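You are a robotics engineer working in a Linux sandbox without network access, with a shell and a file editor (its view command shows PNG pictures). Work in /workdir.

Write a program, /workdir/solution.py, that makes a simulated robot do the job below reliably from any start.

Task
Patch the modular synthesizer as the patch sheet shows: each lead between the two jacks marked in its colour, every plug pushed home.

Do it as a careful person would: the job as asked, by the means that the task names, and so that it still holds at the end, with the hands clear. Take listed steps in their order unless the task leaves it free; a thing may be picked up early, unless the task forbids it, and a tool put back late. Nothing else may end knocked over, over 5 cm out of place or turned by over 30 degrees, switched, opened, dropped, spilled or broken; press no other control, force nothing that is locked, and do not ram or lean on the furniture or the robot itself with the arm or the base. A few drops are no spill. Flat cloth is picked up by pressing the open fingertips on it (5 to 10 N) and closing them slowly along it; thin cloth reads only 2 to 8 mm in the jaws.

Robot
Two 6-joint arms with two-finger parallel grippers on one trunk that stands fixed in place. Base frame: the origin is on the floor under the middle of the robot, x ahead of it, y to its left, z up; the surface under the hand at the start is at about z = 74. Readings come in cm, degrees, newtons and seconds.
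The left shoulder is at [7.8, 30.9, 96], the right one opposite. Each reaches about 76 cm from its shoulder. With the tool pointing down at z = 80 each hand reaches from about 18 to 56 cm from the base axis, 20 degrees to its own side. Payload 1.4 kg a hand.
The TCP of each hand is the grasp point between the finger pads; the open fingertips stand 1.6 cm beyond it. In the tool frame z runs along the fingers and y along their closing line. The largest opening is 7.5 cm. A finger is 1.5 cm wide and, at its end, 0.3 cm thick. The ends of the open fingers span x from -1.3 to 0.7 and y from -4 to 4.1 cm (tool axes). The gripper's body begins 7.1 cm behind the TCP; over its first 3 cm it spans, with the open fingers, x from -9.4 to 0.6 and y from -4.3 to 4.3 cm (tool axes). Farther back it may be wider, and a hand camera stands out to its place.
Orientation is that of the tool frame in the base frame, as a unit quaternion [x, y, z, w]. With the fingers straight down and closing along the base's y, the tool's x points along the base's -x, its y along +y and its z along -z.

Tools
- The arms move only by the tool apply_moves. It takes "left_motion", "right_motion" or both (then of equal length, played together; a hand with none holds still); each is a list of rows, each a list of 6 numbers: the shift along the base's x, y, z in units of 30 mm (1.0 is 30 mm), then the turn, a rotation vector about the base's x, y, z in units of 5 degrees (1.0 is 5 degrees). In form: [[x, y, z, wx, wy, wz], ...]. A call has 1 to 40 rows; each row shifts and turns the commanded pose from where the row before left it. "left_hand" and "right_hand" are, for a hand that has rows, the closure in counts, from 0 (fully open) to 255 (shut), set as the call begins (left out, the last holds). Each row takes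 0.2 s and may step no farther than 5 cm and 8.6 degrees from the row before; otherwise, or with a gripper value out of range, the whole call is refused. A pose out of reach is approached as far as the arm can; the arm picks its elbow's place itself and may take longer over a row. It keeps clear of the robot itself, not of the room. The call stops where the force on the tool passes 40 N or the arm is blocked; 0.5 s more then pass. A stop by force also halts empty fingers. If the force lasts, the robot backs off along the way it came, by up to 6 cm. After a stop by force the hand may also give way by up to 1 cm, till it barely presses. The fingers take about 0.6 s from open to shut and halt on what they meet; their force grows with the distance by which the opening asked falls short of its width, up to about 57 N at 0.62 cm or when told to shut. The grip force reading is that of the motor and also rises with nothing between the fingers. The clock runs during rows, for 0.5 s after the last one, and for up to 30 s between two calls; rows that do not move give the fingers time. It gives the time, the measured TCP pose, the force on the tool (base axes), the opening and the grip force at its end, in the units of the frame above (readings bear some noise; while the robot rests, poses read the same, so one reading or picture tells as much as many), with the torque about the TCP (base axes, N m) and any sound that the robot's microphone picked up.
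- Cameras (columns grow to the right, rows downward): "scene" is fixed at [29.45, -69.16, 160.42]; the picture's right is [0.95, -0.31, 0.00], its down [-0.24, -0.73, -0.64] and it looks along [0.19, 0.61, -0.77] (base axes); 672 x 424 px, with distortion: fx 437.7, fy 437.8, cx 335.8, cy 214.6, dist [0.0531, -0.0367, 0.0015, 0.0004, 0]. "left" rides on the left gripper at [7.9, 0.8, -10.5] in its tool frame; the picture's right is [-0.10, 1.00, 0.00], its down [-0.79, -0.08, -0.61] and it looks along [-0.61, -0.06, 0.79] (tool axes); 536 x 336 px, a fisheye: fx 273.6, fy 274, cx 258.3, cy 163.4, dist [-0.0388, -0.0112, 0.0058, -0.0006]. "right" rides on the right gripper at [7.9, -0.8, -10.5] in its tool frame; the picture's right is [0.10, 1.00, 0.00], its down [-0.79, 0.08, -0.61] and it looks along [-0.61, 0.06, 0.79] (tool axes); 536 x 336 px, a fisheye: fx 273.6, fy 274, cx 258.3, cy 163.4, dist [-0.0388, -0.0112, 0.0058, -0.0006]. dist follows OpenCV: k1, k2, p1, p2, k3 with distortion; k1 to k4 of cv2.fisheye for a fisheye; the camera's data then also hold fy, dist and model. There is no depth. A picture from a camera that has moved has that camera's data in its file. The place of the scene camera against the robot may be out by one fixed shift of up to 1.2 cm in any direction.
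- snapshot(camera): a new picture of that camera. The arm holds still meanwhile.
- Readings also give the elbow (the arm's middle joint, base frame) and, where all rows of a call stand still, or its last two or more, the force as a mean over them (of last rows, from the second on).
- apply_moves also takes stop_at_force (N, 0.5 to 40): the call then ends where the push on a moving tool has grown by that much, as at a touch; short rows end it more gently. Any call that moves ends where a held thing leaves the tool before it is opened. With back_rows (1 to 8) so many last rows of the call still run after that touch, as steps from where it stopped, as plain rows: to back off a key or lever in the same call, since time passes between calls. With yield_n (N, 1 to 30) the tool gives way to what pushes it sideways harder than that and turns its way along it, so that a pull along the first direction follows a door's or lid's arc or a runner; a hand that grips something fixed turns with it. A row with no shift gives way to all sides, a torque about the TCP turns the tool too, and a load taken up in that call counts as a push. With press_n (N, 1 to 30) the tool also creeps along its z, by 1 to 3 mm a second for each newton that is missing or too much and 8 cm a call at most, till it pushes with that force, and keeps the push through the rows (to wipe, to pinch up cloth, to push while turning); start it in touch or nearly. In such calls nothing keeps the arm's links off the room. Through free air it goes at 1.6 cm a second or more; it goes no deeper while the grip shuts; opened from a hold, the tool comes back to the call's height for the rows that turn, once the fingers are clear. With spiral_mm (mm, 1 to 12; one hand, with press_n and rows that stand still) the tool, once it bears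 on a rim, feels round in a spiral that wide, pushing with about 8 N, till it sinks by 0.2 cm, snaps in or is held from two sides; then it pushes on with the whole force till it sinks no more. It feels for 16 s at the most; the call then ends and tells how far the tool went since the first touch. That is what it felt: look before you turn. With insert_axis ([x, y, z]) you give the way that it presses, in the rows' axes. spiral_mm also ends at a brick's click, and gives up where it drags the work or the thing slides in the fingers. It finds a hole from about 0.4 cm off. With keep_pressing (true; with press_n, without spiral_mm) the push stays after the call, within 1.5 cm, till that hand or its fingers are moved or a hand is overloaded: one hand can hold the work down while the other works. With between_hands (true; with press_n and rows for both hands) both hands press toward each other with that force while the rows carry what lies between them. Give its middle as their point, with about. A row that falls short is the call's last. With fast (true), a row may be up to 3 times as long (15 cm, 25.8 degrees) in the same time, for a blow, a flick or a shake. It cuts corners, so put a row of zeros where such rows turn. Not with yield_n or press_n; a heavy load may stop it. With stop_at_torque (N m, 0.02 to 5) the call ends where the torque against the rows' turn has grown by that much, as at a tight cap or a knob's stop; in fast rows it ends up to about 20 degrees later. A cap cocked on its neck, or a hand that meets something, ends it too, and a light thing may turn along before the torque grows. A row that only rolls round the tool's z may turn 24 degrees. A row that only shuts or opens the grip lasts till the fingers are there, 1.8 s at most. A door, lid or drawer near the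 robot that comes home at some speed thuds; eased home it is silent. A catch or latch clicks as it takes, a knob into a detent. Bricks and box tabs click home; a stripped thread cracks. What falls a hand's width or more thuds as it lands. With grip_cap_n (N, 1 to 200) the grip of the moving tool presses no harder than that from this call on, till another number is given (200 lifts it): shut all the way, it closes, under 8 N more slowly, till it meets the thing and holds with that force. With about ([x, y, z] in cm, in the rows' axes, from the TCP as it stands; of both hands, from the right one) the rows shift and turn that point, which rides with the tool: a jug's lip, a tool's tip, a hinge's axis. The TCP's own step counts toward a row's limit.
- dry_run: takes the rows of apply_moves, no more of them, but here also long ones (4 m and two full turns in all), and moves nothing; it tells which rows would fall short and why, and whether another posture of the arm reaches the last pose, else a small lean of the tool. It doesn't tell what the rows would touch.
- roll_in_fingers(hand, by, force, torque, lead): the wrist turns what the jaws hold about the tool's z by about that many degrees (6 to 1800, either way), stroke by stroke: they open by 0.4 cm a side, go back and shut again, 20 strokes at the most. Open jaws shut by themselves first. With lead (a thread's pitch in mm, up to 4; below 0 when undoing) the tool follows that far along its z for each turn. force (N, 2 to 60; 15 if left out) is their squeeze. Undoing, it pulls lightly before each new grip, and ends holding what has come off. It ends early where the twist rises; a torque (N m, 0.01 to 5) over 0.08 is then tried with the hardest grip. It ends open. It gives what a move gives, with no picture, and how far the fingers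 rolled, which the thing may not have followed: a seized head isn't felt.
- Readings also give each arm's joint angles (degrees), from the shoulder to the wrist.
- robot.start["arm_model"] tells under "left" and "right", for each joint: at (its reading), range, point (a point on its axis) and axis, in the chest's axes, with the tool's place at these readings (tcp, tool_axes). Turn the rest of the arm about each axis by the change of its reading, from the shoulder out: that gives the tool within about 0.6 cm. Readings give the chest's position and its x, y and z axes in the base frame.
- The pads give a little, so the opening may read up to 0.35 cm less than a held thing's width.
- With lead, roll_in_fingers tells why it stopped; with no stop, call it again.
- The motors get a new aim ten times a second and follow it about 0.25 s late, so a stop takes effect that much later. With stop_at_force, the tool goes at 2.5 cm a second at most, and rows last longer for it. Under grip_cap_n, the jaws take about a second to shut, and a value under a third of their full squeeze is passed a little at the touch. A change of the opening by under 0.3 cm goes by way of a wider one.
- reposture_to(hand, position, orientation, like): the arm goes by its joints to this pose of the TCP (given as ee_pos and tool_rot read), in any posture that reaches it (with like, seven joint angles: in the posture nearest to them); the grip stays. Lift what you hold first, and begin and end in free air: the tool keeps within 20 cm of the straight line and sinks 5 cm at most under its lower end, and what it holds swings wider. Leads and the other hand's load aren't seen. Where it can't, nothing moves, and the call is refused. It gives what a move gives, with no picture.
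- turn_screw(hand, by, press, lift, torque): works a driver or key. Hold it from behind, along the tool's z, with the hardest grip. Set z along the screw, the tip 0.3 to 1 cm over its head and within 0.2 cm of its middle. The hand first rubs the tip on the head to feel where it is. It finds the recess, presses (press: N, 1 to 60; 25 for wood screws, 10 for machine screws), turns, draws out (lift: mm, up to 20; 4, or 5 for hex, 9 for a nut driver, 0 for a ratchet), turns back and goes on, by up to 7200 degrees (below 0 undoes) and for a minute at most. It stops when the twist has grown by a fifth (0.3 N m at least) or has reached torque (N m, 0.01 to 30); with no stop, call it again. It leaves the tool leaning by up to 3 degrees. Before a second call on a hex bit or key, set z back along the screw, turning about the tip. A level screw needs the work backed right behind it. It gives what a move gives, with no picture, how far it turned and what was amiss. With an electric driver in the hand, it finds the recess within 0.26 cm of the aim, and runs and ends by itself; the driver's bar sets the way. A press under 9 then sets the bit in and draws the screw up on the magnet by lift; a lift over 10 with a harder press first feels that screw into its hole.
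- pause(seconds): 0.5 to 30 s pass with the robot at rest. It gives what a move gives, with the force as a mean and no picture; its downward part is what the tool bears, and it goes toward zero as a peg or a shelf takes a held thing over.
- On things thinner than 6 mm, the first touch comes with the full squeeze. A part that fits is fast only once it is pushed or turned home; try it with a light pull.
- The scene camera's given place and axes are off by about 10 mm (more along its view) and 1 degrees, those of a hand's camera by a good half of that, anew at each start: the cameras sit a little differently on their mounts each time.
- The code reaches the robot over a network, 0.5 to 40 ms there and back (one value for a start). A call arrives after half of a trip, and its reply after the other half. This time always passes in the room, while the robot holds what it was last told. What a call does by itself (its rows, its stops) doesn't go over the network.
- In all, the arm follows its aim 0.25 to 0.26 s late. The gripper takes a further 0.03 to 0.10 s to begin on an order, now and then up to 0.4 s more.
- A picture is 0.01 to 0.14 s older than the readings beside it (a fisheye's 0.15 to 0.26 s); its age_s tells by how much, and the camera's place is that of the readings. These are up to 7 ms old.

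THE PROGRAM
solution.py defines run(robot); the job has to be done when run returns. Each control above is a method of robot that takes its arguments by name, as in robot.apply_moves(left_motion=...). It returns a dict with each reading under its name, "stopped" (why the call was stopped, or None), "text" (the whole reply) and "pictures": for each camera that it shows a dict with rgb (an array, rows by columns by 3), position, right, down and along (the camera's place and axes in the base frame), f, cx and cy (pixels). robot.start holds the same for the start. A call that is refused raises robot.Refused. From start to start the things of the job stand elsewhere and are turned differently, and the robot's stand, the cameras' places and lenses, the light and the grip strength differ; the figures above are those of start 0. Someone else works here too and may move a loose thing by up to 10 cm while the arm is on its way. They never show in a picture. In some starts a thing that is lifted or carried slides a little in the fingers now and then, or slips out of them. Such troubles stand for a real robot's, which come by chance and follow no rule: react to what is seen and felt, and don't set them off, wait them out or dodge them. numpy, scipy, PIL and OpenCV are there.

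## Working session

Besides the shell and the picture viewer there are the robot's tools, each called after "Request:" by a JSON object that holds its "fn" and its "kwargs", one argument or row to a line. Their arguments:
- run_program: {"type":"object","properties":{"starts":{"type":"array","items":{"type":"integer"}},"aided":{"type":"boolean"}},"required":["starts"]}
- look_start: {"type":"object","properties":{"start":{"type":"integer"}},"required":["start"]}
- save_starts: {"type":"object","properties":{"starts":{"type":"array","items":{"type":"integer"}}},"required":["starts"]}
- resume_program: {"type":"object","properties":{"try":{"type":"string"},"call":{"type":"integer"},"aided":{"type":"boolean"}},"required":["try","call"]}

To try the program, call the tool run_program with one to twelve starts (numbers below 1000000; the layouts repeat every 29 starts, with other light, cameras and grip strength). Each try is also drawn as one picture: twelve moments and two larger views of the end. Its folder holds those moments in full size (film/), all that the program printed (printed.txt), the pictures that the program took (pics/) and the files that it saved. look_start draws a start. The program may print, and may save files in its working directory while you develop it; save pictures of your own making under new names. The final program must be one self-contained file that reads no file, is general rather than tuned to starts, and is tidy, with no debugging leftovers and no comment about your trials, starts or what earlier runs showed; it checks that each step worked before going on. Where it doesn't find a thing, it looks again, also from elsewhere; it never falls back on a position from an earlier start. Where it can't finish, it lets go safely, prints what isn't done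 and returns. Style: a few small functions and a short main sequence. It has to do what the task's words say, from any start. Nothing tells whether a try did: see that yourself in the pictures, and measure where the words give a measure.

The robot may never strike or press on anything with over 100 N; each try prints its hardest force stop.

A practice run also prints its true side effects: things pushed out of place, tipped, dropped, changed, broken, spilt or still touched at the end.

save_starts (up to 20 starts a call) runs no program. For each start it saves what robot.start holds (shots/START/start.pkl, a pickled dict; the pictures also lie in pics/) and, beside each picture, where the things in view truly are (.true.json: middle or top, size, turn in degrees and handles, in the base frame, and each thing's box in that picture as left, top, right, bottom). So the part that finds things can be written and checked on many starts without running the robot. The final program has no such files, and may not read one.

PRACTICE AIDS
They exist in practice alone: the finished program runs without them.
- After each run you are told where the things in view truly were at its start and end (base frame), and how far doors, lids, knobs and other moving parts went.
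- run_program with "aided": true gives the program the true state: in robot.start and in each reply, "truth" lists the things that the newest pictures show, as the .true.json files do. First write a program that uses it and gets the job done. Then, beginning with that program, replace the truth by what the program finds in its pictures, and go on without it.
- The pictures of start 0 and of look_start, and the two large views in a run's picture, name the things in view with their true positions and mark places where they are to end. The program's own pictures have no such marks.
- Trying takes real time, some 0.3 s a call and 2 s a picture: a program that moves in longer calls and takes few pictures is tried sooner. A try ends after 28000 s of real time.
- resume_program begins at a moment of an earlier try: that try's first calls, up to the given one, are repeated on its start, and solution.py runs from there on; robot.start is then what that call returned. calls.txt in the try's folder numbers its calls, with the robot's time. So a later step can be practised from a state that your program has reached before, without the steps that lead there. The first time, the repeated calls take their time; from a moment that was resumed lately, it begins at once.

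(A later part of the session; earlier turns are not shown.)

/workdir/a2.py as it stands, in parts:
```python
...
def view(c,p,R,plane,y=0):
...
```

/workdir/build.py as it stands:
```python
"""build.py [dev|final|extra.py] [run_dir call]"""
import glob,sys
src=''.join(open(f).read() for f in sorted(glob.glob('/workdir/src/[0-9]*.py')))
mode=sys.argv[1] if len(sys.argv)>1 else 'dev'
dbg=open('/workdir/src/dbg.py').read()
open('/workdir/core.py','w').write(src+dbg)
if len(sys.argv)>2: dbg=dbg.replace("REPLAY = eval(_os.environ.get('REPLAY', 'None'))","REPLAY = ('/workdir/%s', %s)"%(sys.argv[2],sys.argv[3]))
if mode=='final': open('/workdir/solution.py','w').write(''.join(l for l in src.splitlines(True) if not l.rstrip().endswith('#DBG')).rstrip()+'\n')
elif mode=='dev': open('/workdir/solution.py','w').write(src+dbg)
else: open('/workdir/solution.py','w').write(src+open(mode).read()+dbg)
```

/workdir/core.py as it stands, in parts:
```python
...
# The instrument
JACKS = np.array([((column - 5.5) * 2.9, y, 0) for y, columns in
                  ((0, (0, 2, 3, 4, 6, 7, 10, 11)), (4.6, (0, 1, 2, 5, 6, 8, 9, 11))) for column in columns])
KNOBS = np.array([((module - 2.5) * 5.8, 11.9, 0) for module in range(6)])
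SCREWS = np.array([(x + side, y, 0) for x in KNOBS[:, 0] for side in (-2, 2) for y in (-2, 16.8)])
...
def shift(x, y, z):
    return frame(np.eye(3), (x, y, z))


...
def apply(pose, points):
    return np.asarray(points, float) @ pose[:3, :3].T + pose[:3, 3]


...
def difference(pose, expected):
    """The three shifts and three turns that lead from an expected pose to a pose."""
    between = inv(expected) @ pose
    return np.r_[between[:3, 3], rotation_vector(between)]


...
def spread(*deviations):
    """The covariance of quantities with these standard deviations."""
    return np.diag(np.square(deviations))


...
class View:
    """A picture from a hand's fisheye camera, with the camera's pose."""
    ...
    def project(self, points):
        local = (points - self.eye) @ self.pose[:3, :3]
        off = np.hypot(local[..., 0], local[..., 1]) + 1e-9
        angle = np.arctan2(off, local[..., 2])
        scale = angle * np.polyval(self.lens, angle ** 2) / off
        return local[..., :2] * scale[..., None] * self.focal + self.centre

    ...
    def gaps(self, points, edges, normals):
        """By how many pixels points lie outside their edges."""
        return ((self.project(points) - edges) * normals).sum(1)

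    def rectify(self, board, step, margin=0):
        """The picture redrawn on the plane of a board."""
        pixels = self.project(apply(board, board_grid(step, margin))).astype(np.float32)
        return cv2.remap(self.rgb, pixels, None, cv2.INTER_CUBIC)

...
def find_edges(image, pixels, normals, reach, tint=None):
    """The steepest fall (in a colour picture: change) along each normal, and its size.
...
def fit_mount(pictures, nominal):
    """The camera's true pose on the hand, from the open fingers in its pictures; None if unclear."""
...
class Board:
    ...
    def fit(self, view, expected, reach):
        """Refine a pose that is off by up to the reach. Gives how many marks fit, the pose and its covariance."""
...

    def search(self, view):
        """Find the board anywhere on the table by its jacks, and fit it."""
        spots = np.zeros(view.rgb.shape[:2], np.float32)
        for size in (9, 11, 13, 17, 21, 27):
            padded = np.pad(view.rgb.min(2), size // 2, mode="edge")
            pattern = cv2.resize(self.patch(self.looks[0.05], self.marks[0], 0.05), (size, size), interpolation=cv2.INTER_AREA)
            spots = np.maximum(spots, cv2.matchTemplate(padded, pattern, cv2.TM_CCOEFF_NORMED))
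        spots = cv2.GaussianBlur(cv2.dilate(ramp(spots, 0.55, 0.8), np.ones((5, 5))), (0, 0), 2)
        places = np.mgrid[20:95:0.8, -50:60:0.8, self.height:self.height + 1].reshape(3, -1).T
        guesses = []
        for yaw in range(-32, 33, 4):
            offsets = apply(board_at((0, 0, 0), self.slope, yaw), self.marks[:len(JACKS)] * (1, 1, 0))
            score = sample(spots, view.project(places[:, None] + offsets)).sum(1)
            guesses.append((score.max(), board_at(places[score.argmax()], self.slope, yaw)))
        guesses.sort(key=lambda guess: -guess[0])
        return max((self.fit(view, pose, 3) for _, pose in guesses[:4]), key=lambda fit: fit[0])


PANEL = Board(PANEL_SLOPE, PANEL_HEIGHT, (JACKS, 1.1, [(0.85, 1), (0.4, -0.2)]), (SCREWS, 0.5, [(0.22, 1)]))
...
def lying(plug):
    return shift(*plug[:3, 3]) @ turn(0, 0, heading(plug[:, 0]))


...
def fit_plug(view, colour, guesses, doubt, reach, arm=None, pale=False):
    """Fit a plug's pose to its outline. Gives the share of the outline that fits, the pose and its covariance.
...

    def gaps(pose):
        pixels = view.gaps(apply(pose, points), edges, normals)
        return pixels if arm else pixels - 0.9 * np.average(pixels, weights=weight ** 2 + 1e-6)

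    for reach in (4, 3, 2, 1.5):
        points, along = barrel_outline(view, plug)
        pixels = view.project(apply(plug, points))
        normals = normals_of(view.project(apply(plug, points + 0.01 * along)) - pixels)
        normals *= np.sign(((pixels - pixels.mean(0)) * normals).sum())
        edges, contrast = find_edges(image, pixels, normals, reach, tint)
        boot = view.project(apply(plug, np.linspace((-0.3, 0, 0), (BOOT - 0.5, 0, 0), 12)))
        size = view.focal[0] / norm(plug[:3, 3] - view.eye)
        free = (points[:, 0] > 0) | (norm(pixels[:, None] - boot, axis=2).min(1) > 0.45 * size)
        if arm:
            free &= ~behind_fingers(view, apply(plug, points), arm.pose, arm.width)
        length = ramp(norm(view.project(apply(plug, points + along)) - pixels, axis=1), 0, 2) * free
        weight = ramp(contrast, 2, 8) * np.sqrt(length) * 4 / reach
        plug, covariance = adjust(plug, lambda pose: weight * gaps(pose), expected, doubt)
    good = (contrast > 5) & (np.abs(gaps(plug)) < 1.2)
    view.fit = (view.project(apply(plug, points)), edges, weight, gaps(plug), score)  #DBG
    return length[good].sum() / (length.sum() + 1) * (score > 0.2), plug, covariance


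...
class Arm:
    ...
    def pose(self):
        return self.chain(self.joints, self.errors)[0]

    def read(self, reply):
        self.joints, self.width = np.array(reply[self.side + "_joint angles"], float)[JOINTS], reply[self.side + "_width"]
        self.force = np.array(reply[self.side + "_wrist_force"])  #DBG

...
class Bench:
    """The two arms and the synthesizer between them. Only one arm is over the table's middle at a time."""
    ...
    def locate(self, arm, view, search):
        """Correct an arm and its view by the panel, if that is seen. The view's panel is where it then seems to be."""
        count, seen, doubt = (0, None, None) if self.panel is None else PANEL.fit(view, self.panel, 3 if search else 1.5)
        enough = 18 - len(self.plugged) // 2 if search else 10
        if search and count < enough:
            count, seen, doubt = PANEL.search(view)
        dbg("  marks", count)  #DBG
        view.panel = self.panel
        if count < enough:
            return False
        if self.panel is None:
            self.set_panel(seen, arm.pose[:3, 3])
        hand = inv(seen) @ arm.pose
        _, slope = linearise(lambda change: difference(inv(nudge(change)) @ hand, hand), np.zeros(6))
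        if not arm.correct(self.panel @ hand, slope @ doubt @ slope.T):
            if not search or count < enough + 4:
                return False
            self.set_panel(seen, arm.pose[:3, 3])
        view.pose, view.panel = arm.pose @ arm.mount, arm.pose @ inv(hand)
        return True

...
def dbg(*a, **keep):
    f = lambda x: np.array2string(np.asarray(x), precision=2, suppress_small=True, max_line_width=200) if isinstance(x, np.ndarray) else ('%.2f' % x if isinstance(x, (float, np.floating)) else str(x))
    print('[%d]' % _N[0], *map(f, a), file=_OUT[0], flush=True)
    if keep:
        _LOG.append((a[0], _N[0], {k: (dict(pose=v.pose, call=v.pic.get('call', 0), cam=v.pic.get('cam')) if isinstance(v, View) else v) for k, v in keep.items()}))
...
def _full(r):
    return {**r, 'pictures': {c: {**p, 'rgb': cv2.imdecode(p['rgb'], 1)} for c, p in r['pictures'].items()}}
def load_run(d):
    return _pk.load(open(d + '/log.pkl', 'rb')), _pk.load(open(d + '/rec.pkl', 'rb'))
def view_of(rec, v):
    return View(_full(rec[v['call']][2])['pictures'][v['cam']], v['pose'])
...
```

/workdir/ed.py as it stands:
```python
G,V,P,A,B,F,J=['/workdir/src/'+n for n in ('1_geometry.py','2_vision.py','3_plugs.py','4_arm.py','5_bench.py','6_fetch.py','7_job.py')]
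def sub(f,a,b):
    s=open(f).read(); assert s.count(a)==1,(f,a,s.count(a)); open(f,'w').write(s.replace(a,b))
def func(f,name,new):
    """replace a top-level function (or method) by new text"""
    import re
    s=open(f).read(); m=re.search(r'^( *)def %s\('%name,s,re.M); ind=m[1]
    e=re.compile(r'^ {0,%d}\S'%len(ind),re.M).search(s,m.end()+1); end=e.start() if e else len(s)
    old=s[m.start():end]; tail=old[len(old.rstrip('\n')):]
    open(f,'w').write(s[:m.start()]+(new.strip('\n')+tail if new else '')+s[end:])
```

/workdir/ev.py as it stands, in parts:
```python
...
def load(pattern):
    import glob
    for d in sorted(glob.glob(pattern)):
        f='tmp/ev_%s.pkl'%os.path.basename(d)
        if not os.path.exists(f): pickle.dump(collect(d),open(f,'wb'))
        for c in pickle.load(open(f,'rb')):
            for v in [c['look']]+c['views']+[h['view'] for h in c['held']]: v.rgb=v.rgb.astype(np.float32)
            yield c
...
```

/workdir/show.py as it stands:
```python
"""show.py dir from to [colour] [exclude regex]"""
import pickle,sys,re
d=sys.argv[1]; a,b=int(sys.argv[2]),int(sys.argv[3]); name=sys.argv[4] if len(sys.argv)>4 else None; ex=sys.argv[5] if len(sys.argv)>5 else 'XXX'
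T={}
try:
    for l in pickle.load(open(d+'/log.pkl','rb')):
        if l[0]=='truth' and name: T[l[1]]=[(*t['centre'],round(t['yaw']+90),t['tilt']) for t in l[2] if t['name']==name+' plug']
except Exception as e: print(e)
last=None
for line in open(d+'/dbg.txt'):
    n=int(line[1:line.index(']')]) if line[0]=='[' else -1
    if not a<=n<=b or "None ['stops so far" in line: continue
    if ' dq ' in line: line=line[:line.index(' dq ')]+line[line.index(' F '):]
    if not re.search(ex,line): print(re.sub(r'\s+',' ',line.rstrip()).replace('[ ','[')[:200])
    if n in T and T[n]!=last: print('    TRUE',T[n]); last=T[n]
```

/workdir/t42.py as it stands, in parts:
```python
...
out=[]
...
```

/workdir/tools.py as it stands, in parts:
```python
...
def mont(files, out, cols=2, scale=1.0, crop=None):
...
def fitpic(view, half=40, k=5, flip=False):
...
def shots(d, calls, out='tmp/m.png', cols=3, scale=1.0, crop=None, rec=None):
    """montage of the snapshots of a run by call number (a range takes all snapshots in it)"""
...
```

```bash
cd /workdir; python3 -c "
from tools import *
import pickle
r=pickle.load(open('runs/029_start12/rec.pkl','rb'))
shots('runs/029_start12',[77,79,81,86,88,640,643,715,717,989,992,1138],cols=3,scale=0.85,rec=r)"; python3 show.py runs/029_start12 0 105 purple 'spot|marks|sheet' | grep -vE "^\[(1[5-9]|[2-6][0-9]|7[0-3])\]|TRUE" | cut -c1-190;  python3 show.py runs/029_start12 77 105 purple | grep TRUE
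```

```text
[1] move right 5 [24.87 -51.99 99.68] err [-0.13 0.01 -0.32] [0.2 0.28 -0.05] F [-0.2 -0.4 3.2] w 7.50
[2] move left 15 [28.08 12.05 99.63] err [0.08 0.05 0.63] [-1.19 -0.87 0.04] F [2.1 -1.5 2.7] w 7.53
[3] mount [-0.36 0.34 0.74] [0.31 0.31 -0.33] [0.92 0.95]
[3] panel [47.3 20.7 80. ] 5.14
[3] errors left [0.34 -0.76 -0.28 -2.39 1.61 0.06 -1.03 0.42 -0.23] miss [0.07 0.01 0.3 -0.85 3.76 0.17] chi 2.21
[4] move left 11 [53.74 24.32 106.4 ] err [-0.27 0.01 -0.6 ] [0.29 0.81 -0.1 ] F [-10. 1.1 -5.5] w 7.53
[6] move left 12 [24.94 51.89 100.07] err [-0.06 -0.11 0.07] [-0.11 0.27 0.05] F [4.8 3.8 2.7] w 7.53
[7] move right 21 [27.74 2.12 98.75] err [-0.26 0.12 -0.25] [-0.12 0.27 0.37] F [-4.9 -8.1 -4.9] w 7.50
[8] mount [-0.94 -0.02 -0.64] [0.37 0.04 -0.06] [0.92 0.9 ]
[8] errors right [-0.99 -1.14 0.05 -2.47 -0.57 -1.3 -1.13 -4.46 -0.46] miss [-0.09 4.13 0.47 3.14 1.91 -0.07] chi 12.67
[9] move right 6 [41.22 -12.3 98.81] err [-0.02 -0.32 -0.19] [-0.2 0.28 -0.43] F [-8. -5.9 -4. ] w 7.50
[10] errors right [0.76 -0.78 -0.26 -2.43 -0.42 0.66 -0.1 -5.36 -0.29] miss [0.51 -0.39 -0.09 0.48 -0.04 -0.47] chi 4.89
[11] move right 14 [25.06 -52.01 99.97] err [0.06 -0.01 -0.03] [0.2 -0.06 -0.16] F [4.4 -3.3 2.1] w 7.50
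[12] move left 6 [38.41 52.02 98.63] err [-0.12 -0.02 -0.37] [-0.18 0.56 0.14] F [-8.7 -3.5 -4. ] w 7.53
[13] errors left [-1.25 -0.49 -0.44 -2.33 1. -0.98 -1.47 -0.11 -0.19] miss [-0.94 -0.36 0.15 -0.48 0.28 0.86] chi 6.48
[13] lookout all left 0
[13] lookout all left 0
[13] places {'red': [[3.0, 32.0], [4.0, 36.0]], 'orange': [[-2.0, -38.0], [-2.0, -42.0]], 'yellow': [[3.0, 24.0], [3.0, 28.0]], 'green': [[4.0, 41.0], [4.0, 45.0]], 'blue': [[-1.0, -29.0], [
[14] move left 2 [38.59 51.96 98.78] err [0.07 -0.08 -0.22] [-0.44 0.46 0.13] F [-8.5 -4.3 -5.4] w 7.53
[74] move left 9 [41.6 18.9 96.3] err [-0.02 -0.16 0.22] [-0.17 -0.53 0.03] F [-0.8 0.7 -3.2] w 2.38
[75] move left 11 [24.83 51.97 99.99] err [-0.17 -0.03 -0.01] [-0.01 0.03 0.15] F [4.9 4.3 3. ] w 2.38
[76] move right 18 [40.93 -11.98 98.81] err [-0.3 -0. -0.19] [-0.13 0.41 0.26] F [-9. -6.5 -4.8] w 7.50
[77] errors right [0.75 -0.7 -0.37 -2.44 -0.47 0.61 -0.08 -5.41 -0.25] miss [0.12 0.06 0.02 0.12 -0.07 0.13] chi 0.69
[77] lookout purple right 2
[77] plan [-2.84 -46.01 75.6 ] -0.44 [(396, 'right', 5, 60, (0, 0)), (317, 'right', 6, 50, (0, 0))]
[78] move right 10 [42.69 -25.41 85.16] err [-0.15 -0.06 -0.43] [-0.21 1.04 0.14] F [-0.1 1.2 2.6] w 3.19
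[79] plug 0.92 [48.54 -25.27 75.62] [-0.01 -1.34 -0. ] -0.02
[80] move right 5 [46.52 -25.22 80.86] err [-0.27 0.05 -0.25] [-0.14 0.69 0.13] F [0.3 1.4 4.1] w 3.19
[81] plug 0.80 [48.55 -25.37 75.55] [0.02 -2.05 0. ] -0.30
[82] move right 8 [48.48 -25.56 76.47] err [0.03 -0.19 0.12] [-0.18 0.06 -0.21] F [-0.4 1.5 4.6] w 3.19
[83] move right 2 [48.79 -25.24 76.46] err [0.33 0.13 0.41] [0.37 -1.05 0.07] F [-1.5 0. 5.5] w 1.79
[84] poise 0
[85] move right 31 [42.82 5.95 89.11] err [0.05 -0.48 -0.26] [-0.6 0.08 -0.06] F [-10.6 -6.6 -0.8] w 1.25
[86] errors right [0.98 0.22 -0.33 -2.98 -0.28 0.87 -0.21 -5.83 0.24] miss [0.1 0.51 -0.12 -0.77 0.09 -0.15] chi 6.35
[86] held 0.62 True 1.25 [0.05 -0.04 1.01] [48.58 0.41] tip [-4.09 -0.98 0.23]
[86] try 0
[87] move right 4 [44.6 6.35 86.22] err [-0.4 -0.34 0.02] [-0.85 0.5 0.13] F [-11.5 -6.9 -0.3] w 1.25
[88] errors right [0.96 0.41 -0.33 -2.98 -0.24 0.8 -0.25 -5.88 0.32] miss [0.06 0.19 -0.02 -0.35 0.06 0.1 ] chi 1.95
[88] held 0.78 True 1.25 [0.2 -0. 1.01] [48.16 -0.06] tip [-0.91 -0.75 0.04]
[88] trim [-0.75 0.04] [-0.15 -0.93]
[89] trim [0.02 -0.04] [-1.11 -0.81]
[90] move right 5 [45.73 6.71 85.55] err [-0.71 -0.13 1.4 ] [0.87 1.74 0.63] F [-14.6 -9.5 2.2] w 1.25
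[91] errors right [1.01 0.44 -0.46 -2.92 -0.27 0.76 -0.28 -5.92 0.35] miss [-0.11 0.03 0.11 -0.01 -0.07 0.2 ] chi 1.27
[91] held 0.79 True 1.25 [0.07 -0.03 1.02] [48.79 2.08] tip [0.16 0.41 -0.2 ]
[92] stir 2.50 [0.25 0.35 0.03]
[93] stir 3.20 [0.23 0.25 -0.03]
[94] stir 4 [0.29 0.12 -0. ]
[95] errors right [1.12 0.32 -0.47 -2.94 -0.44 0.76 -0.25 -5.92 0.34] miss [-0.19 -0.17 0.05 0.18 -0.52 0.2 ] chi 3.66
[95] held 0.60 True 1.25 [0.11 -0.02 1.01] [48.66 0.87] tip [0.15 0.2 -0.14]
[96] move right 5 [43.9 6.17 87.63] err [0.01 -0.16 -0.55] [-0.31 0.21 0.09] F [12.1 6. -1. ] w 1.25
[96] try 0
[97] move right 3 [45.33 6.22 86.27] err [0.12 -0.11 0.07] [0.2 -0.06 -0.19] F [-11.3 -8.1 -0.1] w 1.25
[98] errors right [0.83 0.39 -0.37 -2.9 -0.33 0.72 -0.23 -5.92 0.33] miss [0.49 0.18 0.01 -0.23 0.26 -0.31] chi 8.48
[98] held 0.79 True 1.25 [-0.01 -0.02 1.02] [50.96 -0.07] tip [-0.12 -0.37 0.67]
[98] trim [-0.37 0.37] [-0.42 0.66]
[99] trim [0.01 0.24] [-0.49 -1.22]
[100] trim [0.26 0.03] [0.43 -1.06]
[101] trim [0.21 -0.04] [0.98 -0.96]
[102] trim [-0.03 -0.06] [0.88 0.5 ]
[103] move right 4 [45.84 6.32 85.64] err [-0.82 -0.11 1.09] [0.54 1.6 0.77] F [-14.9 -10.3 2.8] w 1.25
[104] errors right [0.96 0.42 -0.44 -2.82 -0.31 0.69 -0.24 -5.94 0.33] miss [-0.19 0.06 -0.04 -0.12 0.03 0.23] chi 1.68
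[104] held 0.69 True 1.25 [-0.02 -0.03 1.03] [48.03 -0.03] tip [0.27 -0.14 0.07]
[105] stir 2.50 [0.44 -0.08 -0.04]
    TRUE [(49.9, -20.6, 75.6, -1, 90), (49.8, -24.8, 75.6, -1, 90)]
    TRUE [(49.9, -20.7, 75.6, -1, 90), (49.8, -24.8, 75.6, -1, 90)]
    TRUE [(49.9, -20.8, 75.6, -1, 90), (49.8, -24.8, 75.6, -1, 90)]
    TRUE [(42.7, 11.3, 86.3, -40, 34), (41.2, -20.0, 75.6, -68, 90)]
    TRUE [(44.7, 11.9, 83.7, -41, 34), (41.2, -20.0, 75.6, -67, 90)]
    TRUE [(45.1, 12.3, 84.0, -41, 35), (41.2, -20.0, 75.6, -66, 90)]
    TRUE [(45.7, 12.4, 83.2, -41, 33), (41.2, -20.0, 75.6, -66, 90)]
    TRUE [(45.8, 12.3, 83.3, -41, 33), (41.0, -19.9, 75.6, -67, 90)]
    TRUE [(45.8, 12.3, 83.3, -41, 33), (41.0, -20.0, 75.6, -68, 89)]
    TRUE [(45.8, 12.3, 83.2, -41, 33), (40.5, -19.9, 75.6, -63, 90)]
    TRUE [(44.4, 11.6, 84.9, -41, 33), (40.3, -19.9, 75.6, -64, 90)]
    TRUE [(45.8, 11.5, 83.7, -42, 35), (40.3, -19.9, 75.6, -64, 90)]
    TRUE [(45.9, 11.7, 83.9, -42, 35), (40.3, -19.9, 75.6, -64, 90)]
    TRUE [(45.7, 12.0, 84.1, -42, 35), (40.3, -19.9, 75.6, -64, 90)]
    TRUE [(45.7, 12.0, 84.1, -42, 34), (40.3, -19.9, 75.6, -64, 90)]
    TRUE [(45.6, 11.9, 84.1, -42, 34), (40.3, -19.9, 75.6, -64, 90)]
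    TRUE [(45.7, 12.1, 83.2, -41, 33), (40.4, -19.9, 75.6, -64, 90)]
    TRUE [(45.8, 12.1, 83.2, -42, 32), (40.4, -19.9, 75.6, -64, 90)]
```

View /workdir/tmp/m.png

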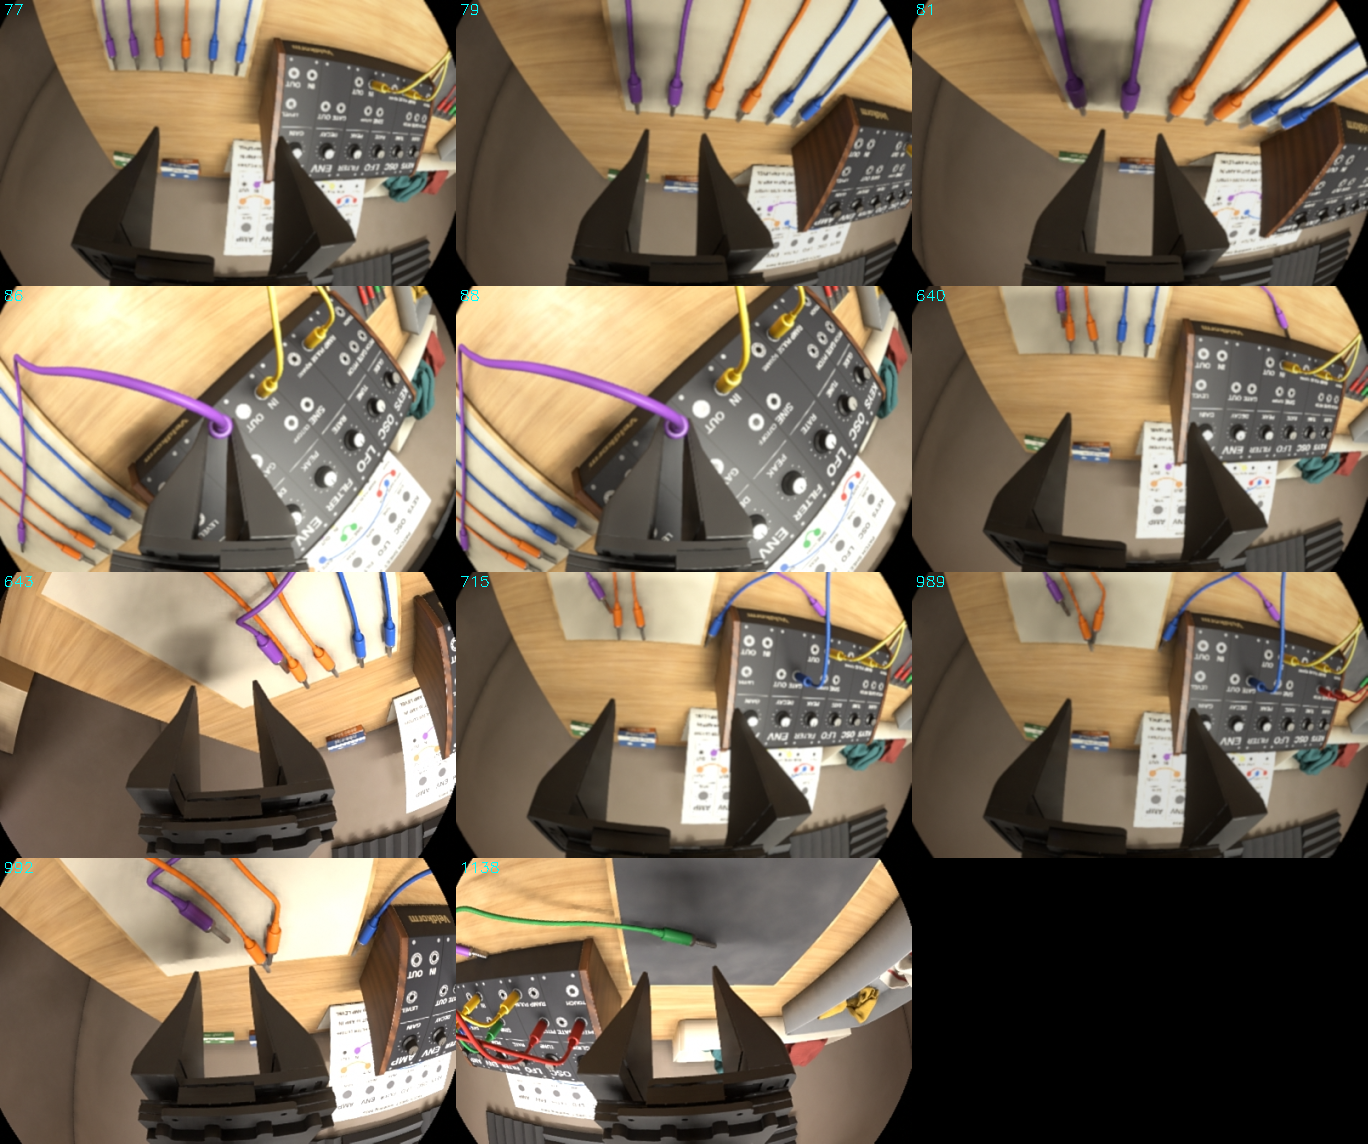

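```bash
cd /workdir; grep -E "^\[(3|8|10|77|86)\] +(marks|mount)" runs/029_start12/dbg.txt; cat > t55.py <<'E'
from core import *
import core
core.dbg=lambda *a,**k:None
log,rec=load_run('runs/029_start12')
class R: start=core._full(rec[0][2])
b=Bench(R); b.panel=[l[2]['panel'] for l in log if l[0]=='panel'][0]
a=b.right; a.read(rec[7][2]); a.pictures.append(core._full(rec[8][2])['pictures']['right']); a.mount=fit_mount(a.pictures,a.mount)
v=View(a.pictures[-1],a.pose@a.mount)
for dx in (-5.8,-2.9,0,2.9,5.8):
    c,s,_=PANEL.fit(v,b.panel@shift(dx,0,0),3); print(dx,c,difference(s,b.panel).round(2))
c,s,_=PANEL.search(v); print(c,difference(s,b.panel).round(2))
cv2.imwrite('tmp/m.png',np.hstack([v.rgb[:,:,::-1],cv2.resize(v.rectify(b.panel,.1,3),(556,336))[::-1,:,::-1]]))
E
python3 t55.py; python3 - <<'E'
import re,glob
for d in sorted(glob.glob('/workdir/runs/029*')):
    L=open(d+'/dbg.txt').read().split('\n')
    print(d[-3:],[l.split()[-1] for l in L if ' marks ' in l][:4],[re.findall(r'\[([^\]]*)\]',l)[2].split()[:3] for l in L if 'errors right' in l][:1],[re.findall(r'\[([^\]]*)\]',l)[1].split()[6:] for l in L if 'errors right' in l][-1:])
E
```

```text
[3] mount [-0.36  0.34  0.74] [ 0.31  0.31 -0.33] [0.92 0.95]
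[3]   marks 31
[8] mount [-0.94 -0.02 -0.64] [ 0.37  0.04 -0.06] [0.92 0.9 ]
[8]   marks 18
[10]   marks 26
[77]   marks 21
[86]   marks 22
-5.8 16 [-8.69 -1.37 -1.87 -2.11 -2.64  1.38]
-2.9 18 [-2.9  -1.23 -1.61 -2.1  -2.7   1.34]
0 18 [-2.9  -1.23 -1.61 -2.11 -2.7   1.34]
2.9 26 [ 2.89 -1.08 -1.35 -2.11 -2.66  1.36]
5.8 26 [ 2.89 -1.08 -1.35 -2.11 -2.66  1.36]
26 [ 2.89 -1.08 -1.35 -2.11 -2.65  1.37]
t11 ['32', '29', '39', '37'] [['1.07', '1.89', '-0.33']] [['2.39', '-0.14', '0.04']]
t12 ['31', '18', '26', '37'] [['-0.09', '4.13', '0.47']] [['-0.65', '-6.16', '0.73']]
t14 ['34', '33', '39', '37'] [['-0.04', '0.68', '-0.33']] [['-0.51', '0.7', '0.22']]
t16 ['34', '33', '39', '37'] [['-0.3', '0.45', '0.28']] [['-1.91', '-0.17', '0.44']]
t18 ['35', '35', '38', '38'] [['-0.6', '-0.44', '0.22']] [['-2.51', '0.58', '0.64']]
t20 ['26', '26', '39', '39'] [['-0.76', '-0.07', '0.1']] [['-2.98', '1.66', '0.44']]
t22 ['36', '32', '40', '38'] [['-0.83', '-1.75', '0.35']] [['-1.98', '0.36', '-0.22']]
t25 ['18', '25', '40', '36'] [['-0.4', '-0.2', '0.']] [['-0.98', '0.5', '0.35']]
rt8 ['33', '33', '38', '38'] [['-0.46', '0.26', '0.39']] [['-0.36', '-1.88', '-0.08']]
t89 ['34', '36', '37', '35'] [['-0.93', '-1.04', '0.19']] [['-2.89', '0.6', '0.5']]
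rt9 ['32', '32', '38', '37'] [['-0.16', '0.73', '-0.05']] [['-0.32', '0.04', '0.56']]
t93 ['36', '35', '38', '36'] [['0.44', '-0.04', '-0.25']] [['0.8', '-0.33', '0.18']][ WARN:0@3.938] global loadsave.cpp:1063 imwrite_ Unsupported depth image for selected encoder is fallbacked to CV_8U.
```

View /workdir/tmp/m.png

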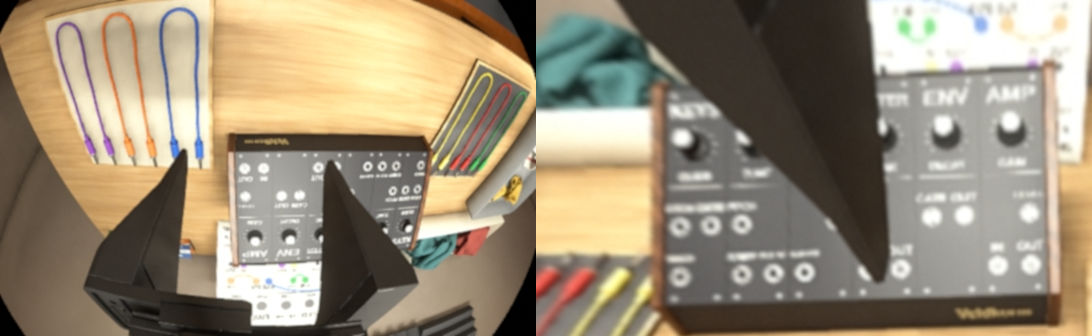

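```bash
cd /workdir; cat > /tmp/e.py <<'E'
from ed import *
sub(B,'''            count, seen, doubt = PANEL.search(view)
''','''            count, seen, doubt = PANEL.search(view)
        if search:
            count, seen, doubt = PANEL.best_fit(view, [seen @ shift(x, 0, 0) for x in (0, -MODULE, MODULE)], 1)
''')
sub(B,'''        """Correct an arm and its view by the panel, if that is seen. The view's panel is where it then seems to be."""''',
'''        """Correct an arm and its view by the panel, if that is seen. The view's panel is where it then seems to be.

        The modules look much alike, so a search also tries the panel one module to either side.
        """''')
sub(V,'''        return max((self.fit(view, pose, 3) for _, pose in guesses[:4]), key=lambda fit: fit[0])
''','''        return self.best_fit(view, [pose for _, pose in guesses[:4]], 3)
''')
sub(V,'''    def search(self, view):''','''    def best_fit(self, view, guesses, reach):
        return max((self.fit(view, guess, reach) for guess in guesses), key=lambda fit: fit[0])

    def search(self, view):''')
sub(G,'''JACKS = np.array([((column - 5.5) * 2.9, y, 0) for y, columns in
''','''MODULE = 5.8
JACKS = np.array([((column - 5.5) * MODULE / 2, y, 0) for y, columns in
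''')
sub(G,'(module - 2.5) * 5.8','(module - 2.5) * MODULE')
E
python3 /tmp/e.py; python3 build.py; cat > t56.py <<'E'
"""t56.py dir:call ... : overlay of the logged approach fits"""
from core import *
import core,sys
from tools import *
core.dbg=lambda *a,**k:None
ims=[];C={}
for a in sys.argv[1:]:
    d,n=a.split(':'); n=int(n); d='runs/'+d
    if d not in C: C[d]=load_run(d)
    log,rec=C[d]; l=[x for x in log if x[0]=='plug' and x[1]==n][0][2]; v=view_of(rec,l['v'])
    s,p,_=fit_plug(v,l['colour'],[l['plug']],spread(.3,1,.4,.5,3,8),1)
    print(a,round(s,2),'score %.2f'%v.fit[4],apply(inv(p),v.eye).round(1),difference(p,l['plug']).round(1)); ims.append(fitpic(v,36,5))
mont(ims,'tmp/m.png',4)
E
grep -E "\] plug" runs/029_start9/dbg.txt | tail -10; grep -E "\] plug" runs/029_start16/dbg.txt | sed -n 3,5p; python3 t56.py 029_start9:364 029_start9:375 029_start9:417 029_start9:481 029_start9:483 029_start12:1138 029_start16:45 029_start14:348
```

```text
[337] plug 0.88 [48.21 54.45 75.8 ] [-0.01  3.7   0.  ] -0.71
[364] plug 0.37 [41.9  42.49 75.63] [-0.    0.61  0.  ] 62.38
[375] plug 0.28 [41.67 42.48 75.88] [-0.   -0.97 -0.  ] 62.91
[386] plug 0.28 [41.94 42.44 75.64] [-0.01 -0.31 -0.  ] 64.91
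[417] plug 0.21 [41.66 42.47 75.88] [-0.   -0.14 -0.  ] 63.72
[428] plug 0.19 [41.86 42.42 75.61] [ 0.01  0.71 -0.  ] 63.47
[439] plug 0.40 [41.79 42.43 75.74] [ 0.    0.35 -0.  ] 64.16
[470] plug 0.50 [41.82 42.44 75.7 ] [ 0.02  0.85 -0.  ] 64.71
[481] plug 0.63 [42.05 42.44 75.54] [ 0.01  1.6  -0.  ] 63.26
[483] plug 0.78 [42.04 42.38 75.64] [-0.01  1.56  0.  ] 62.70
[45] plug 0.48 [43.65 42.31 75.71] [-0.03  0.69  0.  ] 18.45
[56] plug 0.67 [43.64 42.15 75.71] [-0.08  2.37  0.  ] 19.51
[58] plug 0.95 [43.69 41.89 75.69] [-0.02  1.74  0.  ] 21.01
029_start9:364 0.42 score 0.80 [-7.8 17.2 14.5] [ 0.   0.   0.  -0.   0.7 -1. ]
029_start9:375 0.16 score 0.78 [-7.  16.8 14.4] [-0.   0.  -0.  -0.   0.  -1.8]
029_start9:417 0.12 score 0.78 [-6.1 17.3 14.3] [ 0.  -0.1  0.  -0.   0.2  1.1]
029_start9:481 0.64 score 0.81 [-7.5 17.4 14.4] [ 0.  -0.  -0.   0.   0.7 -0.6]
029_start9:483 0.78 score 0.78 [-8.9 11.8  7.7] [-0.1  0.1  0.  -0.   0.3 -0.6]
029_start12:1138 0.59 score 0.81 [-9.7 17.4 14.9] [ 0.1 -0.1 -0.1 -0.   2.2  0.3]
029_start16:45 0.48 score 0.82 [-9.6 15.7 13.4] [-0.   0.1  0.1 -0.   0.8 -1. ]
029_start14:348 0.62 score 0.78 [-8.1 17.1 14.6] [ 0.1 -0.1 -0.1 -0.   0.3 -0.4]
```

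View /workdir/tmp/m.png

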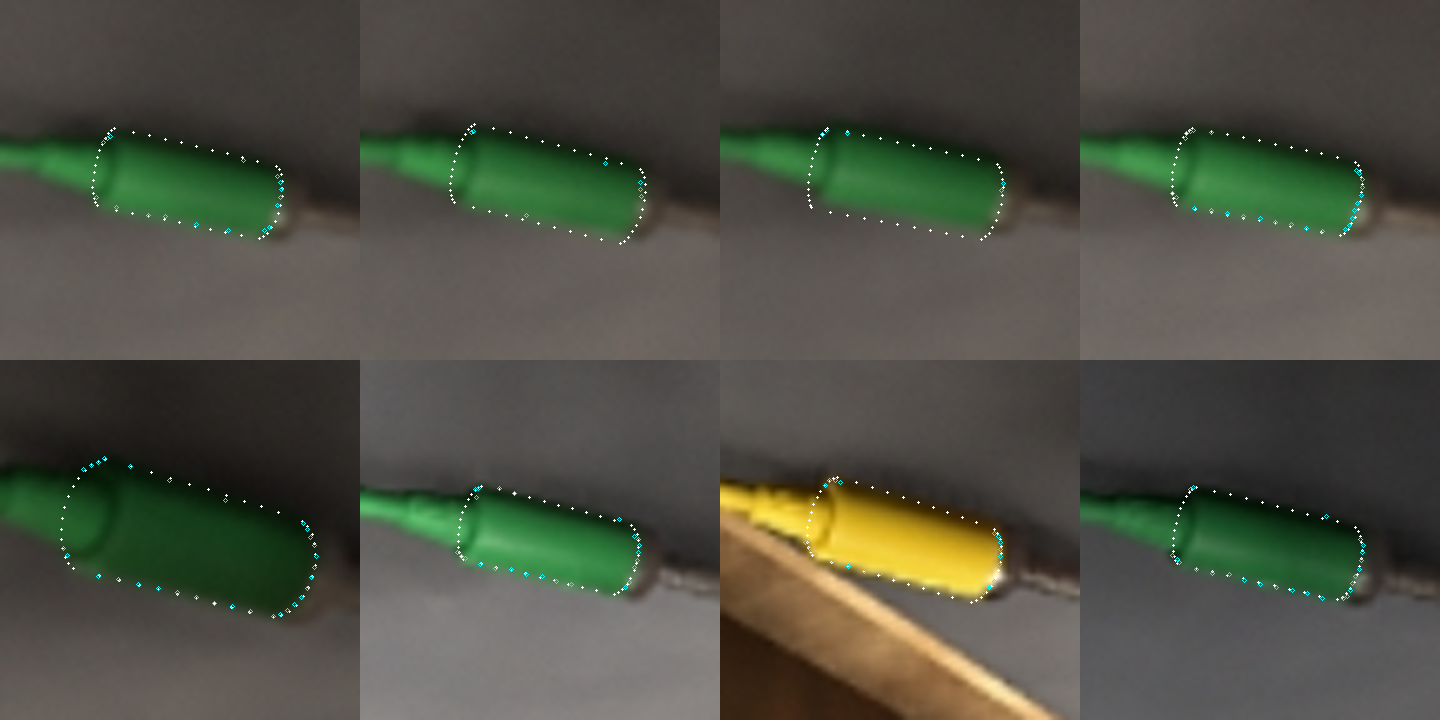

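```bash
cd /workdir; cp core.py core029.py; cat > /tmp/e.py <<'E'
from ed import *
sub(P,'''    def gaps(pose):
        pixels = view.gaps(apply(pose, points), edges, normals)
        return pixels if arm else pixels - 0.9 * np.average(pixels, weights=weight ** 2 + 1e-6)

    for reach''','''    def gaps(pose):
        """How far the outline lies outside the edges, apart from its excess all round, and that excess."""
        pixels = view.gaps(apply(pose, points), edges, normals)
        excess = 0 if arm else 0.9 * np.average(pixels, weights=weight ** 2 + 1e-6)
        return pixels - excess, np.clip(excess, -1.5, 1.5)

    excess = 0
    for reach''')
sub(P,'find_edges(image, pixels, normals, reach, tint)','find_edges(image, pixels - excess * normals, normals, reach, tint)')
sub(P,'''lambda pose: weight * gaps(pose), expected, doubt)
    good = (contrast > 5) & (np.abs(gaps(plug)) < 1.2)
    view.fit = (view.project(apply(plug, points)), edges, weight, gaps(plug), score)  #DBG''','''lambda pose: weight * gaps(pose)[0], expected, doubt)
        miss, excess = gaps(plug)
    good = (contrast > 5) & (np.abs(miss) < 1.2)
    view.fit = (view.project(apply(plug, points)), edges, weight, miss, score, excess)  #DBG''')
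E
python3 /tmp/e.py; python3 build.py; python3 t56.py 029_start9:364 029_start9:375 029_start9:417 029_start9:481 029_start9:483 029_start12:1138 029_start16:45 029_start14:348; cat t42.py
```

```text
029_start9:364 0.88 score 0.80 [-7.4 17.3 14.3] [-0.   0.1  0.2 -0.   0.9  0.3]
029_start9:375 0.96 score 0.78 [-7.4 17.2 14.2] [ 0.1 -0.2 -0.1 -0.   2.5 -0.6]
029_start9:417 0.93 score 0.78 [-8.4 16.9 14. ] [ 0.2 -0.2 -0.1  0.   3.4 -3.2]
029_start9:481 0.89 score 0.81 [-6.8 17.2 14.1] [-0.2  0.3  0.4 -0.  -0.5  0.3]
029_start9:483 0.82 score 0.78 [-8.8 11.7  7.7] [-0.1  0.1  0.1 -0.   0.1 -0.6]
029_start12:1138 0.89 score 0.81 [-7.9 17.6 14.9] [-0.1  0.1  0.3 -0.  -0.   3.7]
029_start16:45 0.85 score 0.82 [-7.2 16.5 13.4] [-0.2  0.2  0.4  0.  -1.   5.5]
029_start14:348 0.89 score 0.78 [-7.5 17.  14.3] [-0.1  0.1  0.3 -0.  -0.2  0.8]
"""spot scores and shares on recorded lookouts against the truth"""
from t31 import *
import core,glob
R=[]
core.dbg=lambda *a,**k: R.append(a) if a[0]=='spot' else None
out=[]
for d in sorted(sum((glob.glob(p) for p in sys.argv[1:]),[])):
    log,rec=load_run(d); truth={l[1]:l[2] for l in log if l[0]=='truth'}
    panel=[l[2]['panel'] for l in log if l[0]=='panel'][-1]; level=panel@inv(board_at((0,0,80),35,0))
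    lines=open(d+'/dbg.txt').read().split('\n'); seen=set()
    for l in log:
        if l[0]!='lookout' or not isinstance(l[2]['v'],dict): continue
        c=next(x for x in lines if x.startswith('[%d] lookout'%l[1])).split()[2]; v=view_of(rec,l[2]['v']); n=l[2]['v']['call']
        for col in (HUES if c=='all' else [c]):
            R.clear(); S=spot_plugs(v,col,panel); T=[np.array(t['centre']) for t in truth.get(n,[]) if t['name']==col+' plug']
            for r,(s,p) in zip(R,S):
                dist=min([norm((t-apply(p,(2.7,0,0)))[:2]) for t in T],default=99); out.append((d[5:],n,col,r[2],r[3],s,dist,apply(inv(level),p[:3,3]),heading(p[:,0])))
import pickle; pickle.dump(out,open('tmp/spots.pkl','wb'))
good=[o for o in out if o[6]<2.5]; print(len(good),'true; score pct',np.percentile([o[3] for o in good],[1,5,25,50]).round(2),'share pct',np.percentile([o[4] for o in good],[1,5,25,50]).round(2))
for o in out:
    if o[6]>=2.5 or o[5]<.85: print('FALSE' if o[6]>=2.5 else 'true ',o[0],o[1],o[2],'%.2f %.2f -> %.2f d%.1f'%o[3:7],o[7].round(1),round(o[8]))
```

View /workdir/tmp/m.png

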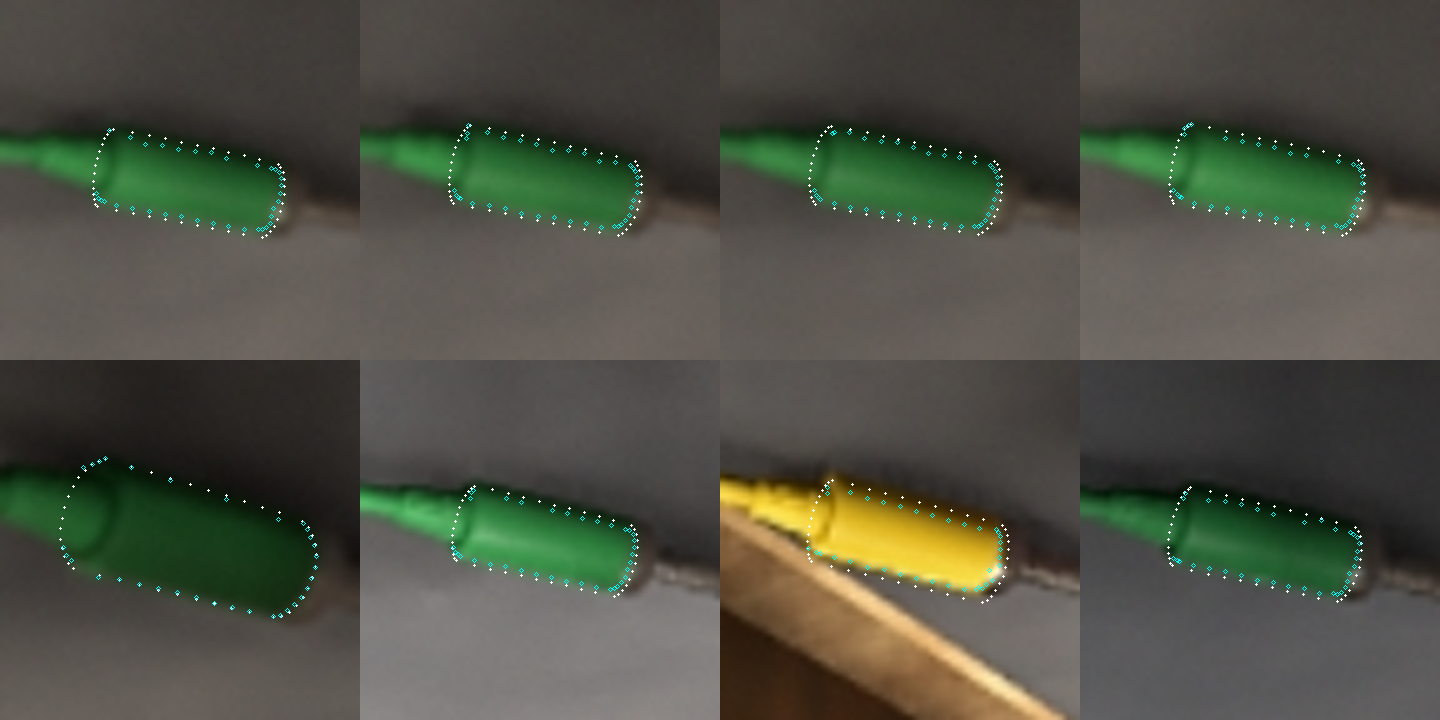

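```bash
cd /workdir; cat > t57.py <<'E'
import core,core029,glob,numpy as np
from core import *
from multiprocessing import Pool
core.dbg=core029.dbg=lambda *a,**k:None
def one(d):
    log,rec=load_run(d); out=[]
    P=[l for l in log if l[0]=='plug']
    for a,b in zip(P,P[1:]):
        if b[1]!=a[1]+2: continue
        r=[]
        for m in (core029,core):
            plug=lying(a[2]['plug']); doubt=spread(.3,1,.4,.5,3,8); S=[]
            for l,reach in ((a,2),(b,1)):
                s,plug,doubt=m.fit_plug(view_of(rec,l[2]['v']),l[2]['colour'],[plug],doubt+spread(.1,.1,.1,.3,.5,.5),reach); S.append(s)
            r.append((S,plug))
        out.append([*r[0][0],*r[1][0],*difference(r[1][1],r[0][1])])
    return out
R=np.array(sum(Pool(2).map(one,sorted(glob.glob('runs/029_*'))),[])); np.set_printoptions(precision=2,suppress=True)
print(len(R)); print(np.percentile(R,[0,3,10,50,90,100],axis=0))
E
python3 t57.py; python3 t42.py 'runs/029_start[129]?' 'runs/029_start9' | tail -30 | cut -c1-120
```

```text
146
[[ 0.56  0.6   0.7   0.6  -0.13 -0.3  -0.17 -0.12 -1.49 -0.48]
 [ 0.68  0.78  0.86  0.82 -0.02 -0.02 -0.05 -0.01 -0.26 -0.16]
 [ 0.86  0.85  0.9   0.85 -0.02 -0.   -0.02 -0.   -0.1  -0.03]
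 [ 0.95  0.95  0.97  0.95  0.   -0.   -0.   -0.    0.01  0.  ]
 [ 0.97  0.97  0.97  0.97  0.03  0.    0.01  0.    0.29  0.05]
 [ 0.97  0.97  0.97  0.97  0.18  0.16  0.11  0.04  1.62  2.67]]
FALSE 029_start93 43 yellow 0.86 0.86 -> 0.86 d9.2 [-6.7  1.4 74.7] -50
FALSE 029_start93 43 yellow 0.76 0.41 -> 0.51 d15.7 [-5.2 21.9 75.3] -160
FALSE 029_start93 43 yellow 0.60 0.27 -> 0.37 d7.1 [ 3.5 26.4 75.6] -170
FALSE 029_start93 43 yellow 0.59 0.14 -> 0.27 d11.3 [-0.4 24.6 75.6] -140
FALSE 029_start93 126 purple 0.72 0.56 -> 0.61 d10.1 [-2.6 -4.9 74.7] 40
FALSE 029_start93 253 red 0.65 0.53 -> 0.57 d12.9 [-3.2 31.5 75.6] -180
FALSE 029_start93 253 red 0.64 0.56 -> 0.58 d12.9 [-3.3 35.7 75.6] -180
FALSE 029_start93 253 red 0.52 0.37 -> 0.41 d7.8 [ 1.9 31.9 75.6] -180
FALSE 029_start93 253 red 0.51 0.37 -> 0.41 d8.7 [ 0.8 36.  75.6] -180
FALSE 029_start93 285 red 0.77 0.77 -> 0.77 d9.1 [-0.1  8.4 74.7] 154
FALSE 029_start93 285 red 0.65 0.48 -> 0.53 d14.6 [-5.2 27.1 75.6] -140
FALSE 029_start93 285 red 0.53 0.28 -> 0.36 d7.6 [ 0.3 32.9 75.6] -150
FALSE 029_start93 285 red 0.52 0.00 -> 0.16 d13.6 [-7.  12.  74.7] 150
FALSE 029_start93 330 orange 1.00 0.96 -> 0.97 d99.0 [ 10.9 -32.7  75.6] 2
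FALSE 029_start93 330 orange 1.00 0.96 -> 0.97 d99.0 [ 11.4 -36.4  75.6] -9
FALSE 029_start93 330 orange 0.73 0.57 -> 0.62 d99.0 [  1.1 -17.9  74.7] -180
FALSE 029_start93 330 orange 0.68 0.43 -> 0.50 d99.0 [ 11.5 -18.3  74.7] 10
FALSE 029_start93 330 orange 0.57 0.38 -> 0.44 d99.0 [  7.2 -18.1  74.7] 10
FALSE 029_start93 330 orange 0.55 0.52 -> 0.53 d99.0 [-16.4   0.8  74.7] -100
FALSE 029_start93 358 orange 0.99 0.96 -> 0.97 d99.0 [  4.2 -32.3  75.6] -35
FALSE 029_start93 358 orange 0.79 0.16 -> 0.35 d99.0 [ -7.7 -12.8  74.7] -150
FALSE 029_start93 358 orange 0.74 0.46 -> 0.55 d99.0 [  1.2 -17.9  74.7] 170
FALSE 029_start93 358 orange 0.72 0.47 -> 0.54 d99.0 [ 12.7 -18.   74.7] -10
FALSE 029_start93 358 orange 0.70 0.69 -> 0.69 d99.0 [-2.2 -8.9 74.7] 29
FALSE 029_start93 358 orange 0.63 0.55 -> 0.57 d99.0 [-16.4   0.9  74.7] -100
FALSE 029_start93 401 green 0.74 0.87 -> 0.83 d13.3 [-4.  44.7 75.6] -178
FALSE 029_start93 401 green 0.73 0.55 -> 0.60 d12.8 [-3.4 40.  75.6] -180
FALSE 029_start93 401 green 0.59 0.35 -> 0.42 d8.1 [ 1.3 40.3 75.6] -180
FALSE 029_start93 401 green 0.58 0.65 -> 0.63 d8.4 [ 0.8 45.1 75.6] -178
FALSE 029_start93 431 green 0.67 0.40 -> 0.48 d9.1 [-5.4 24.5 75.6] -110
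```

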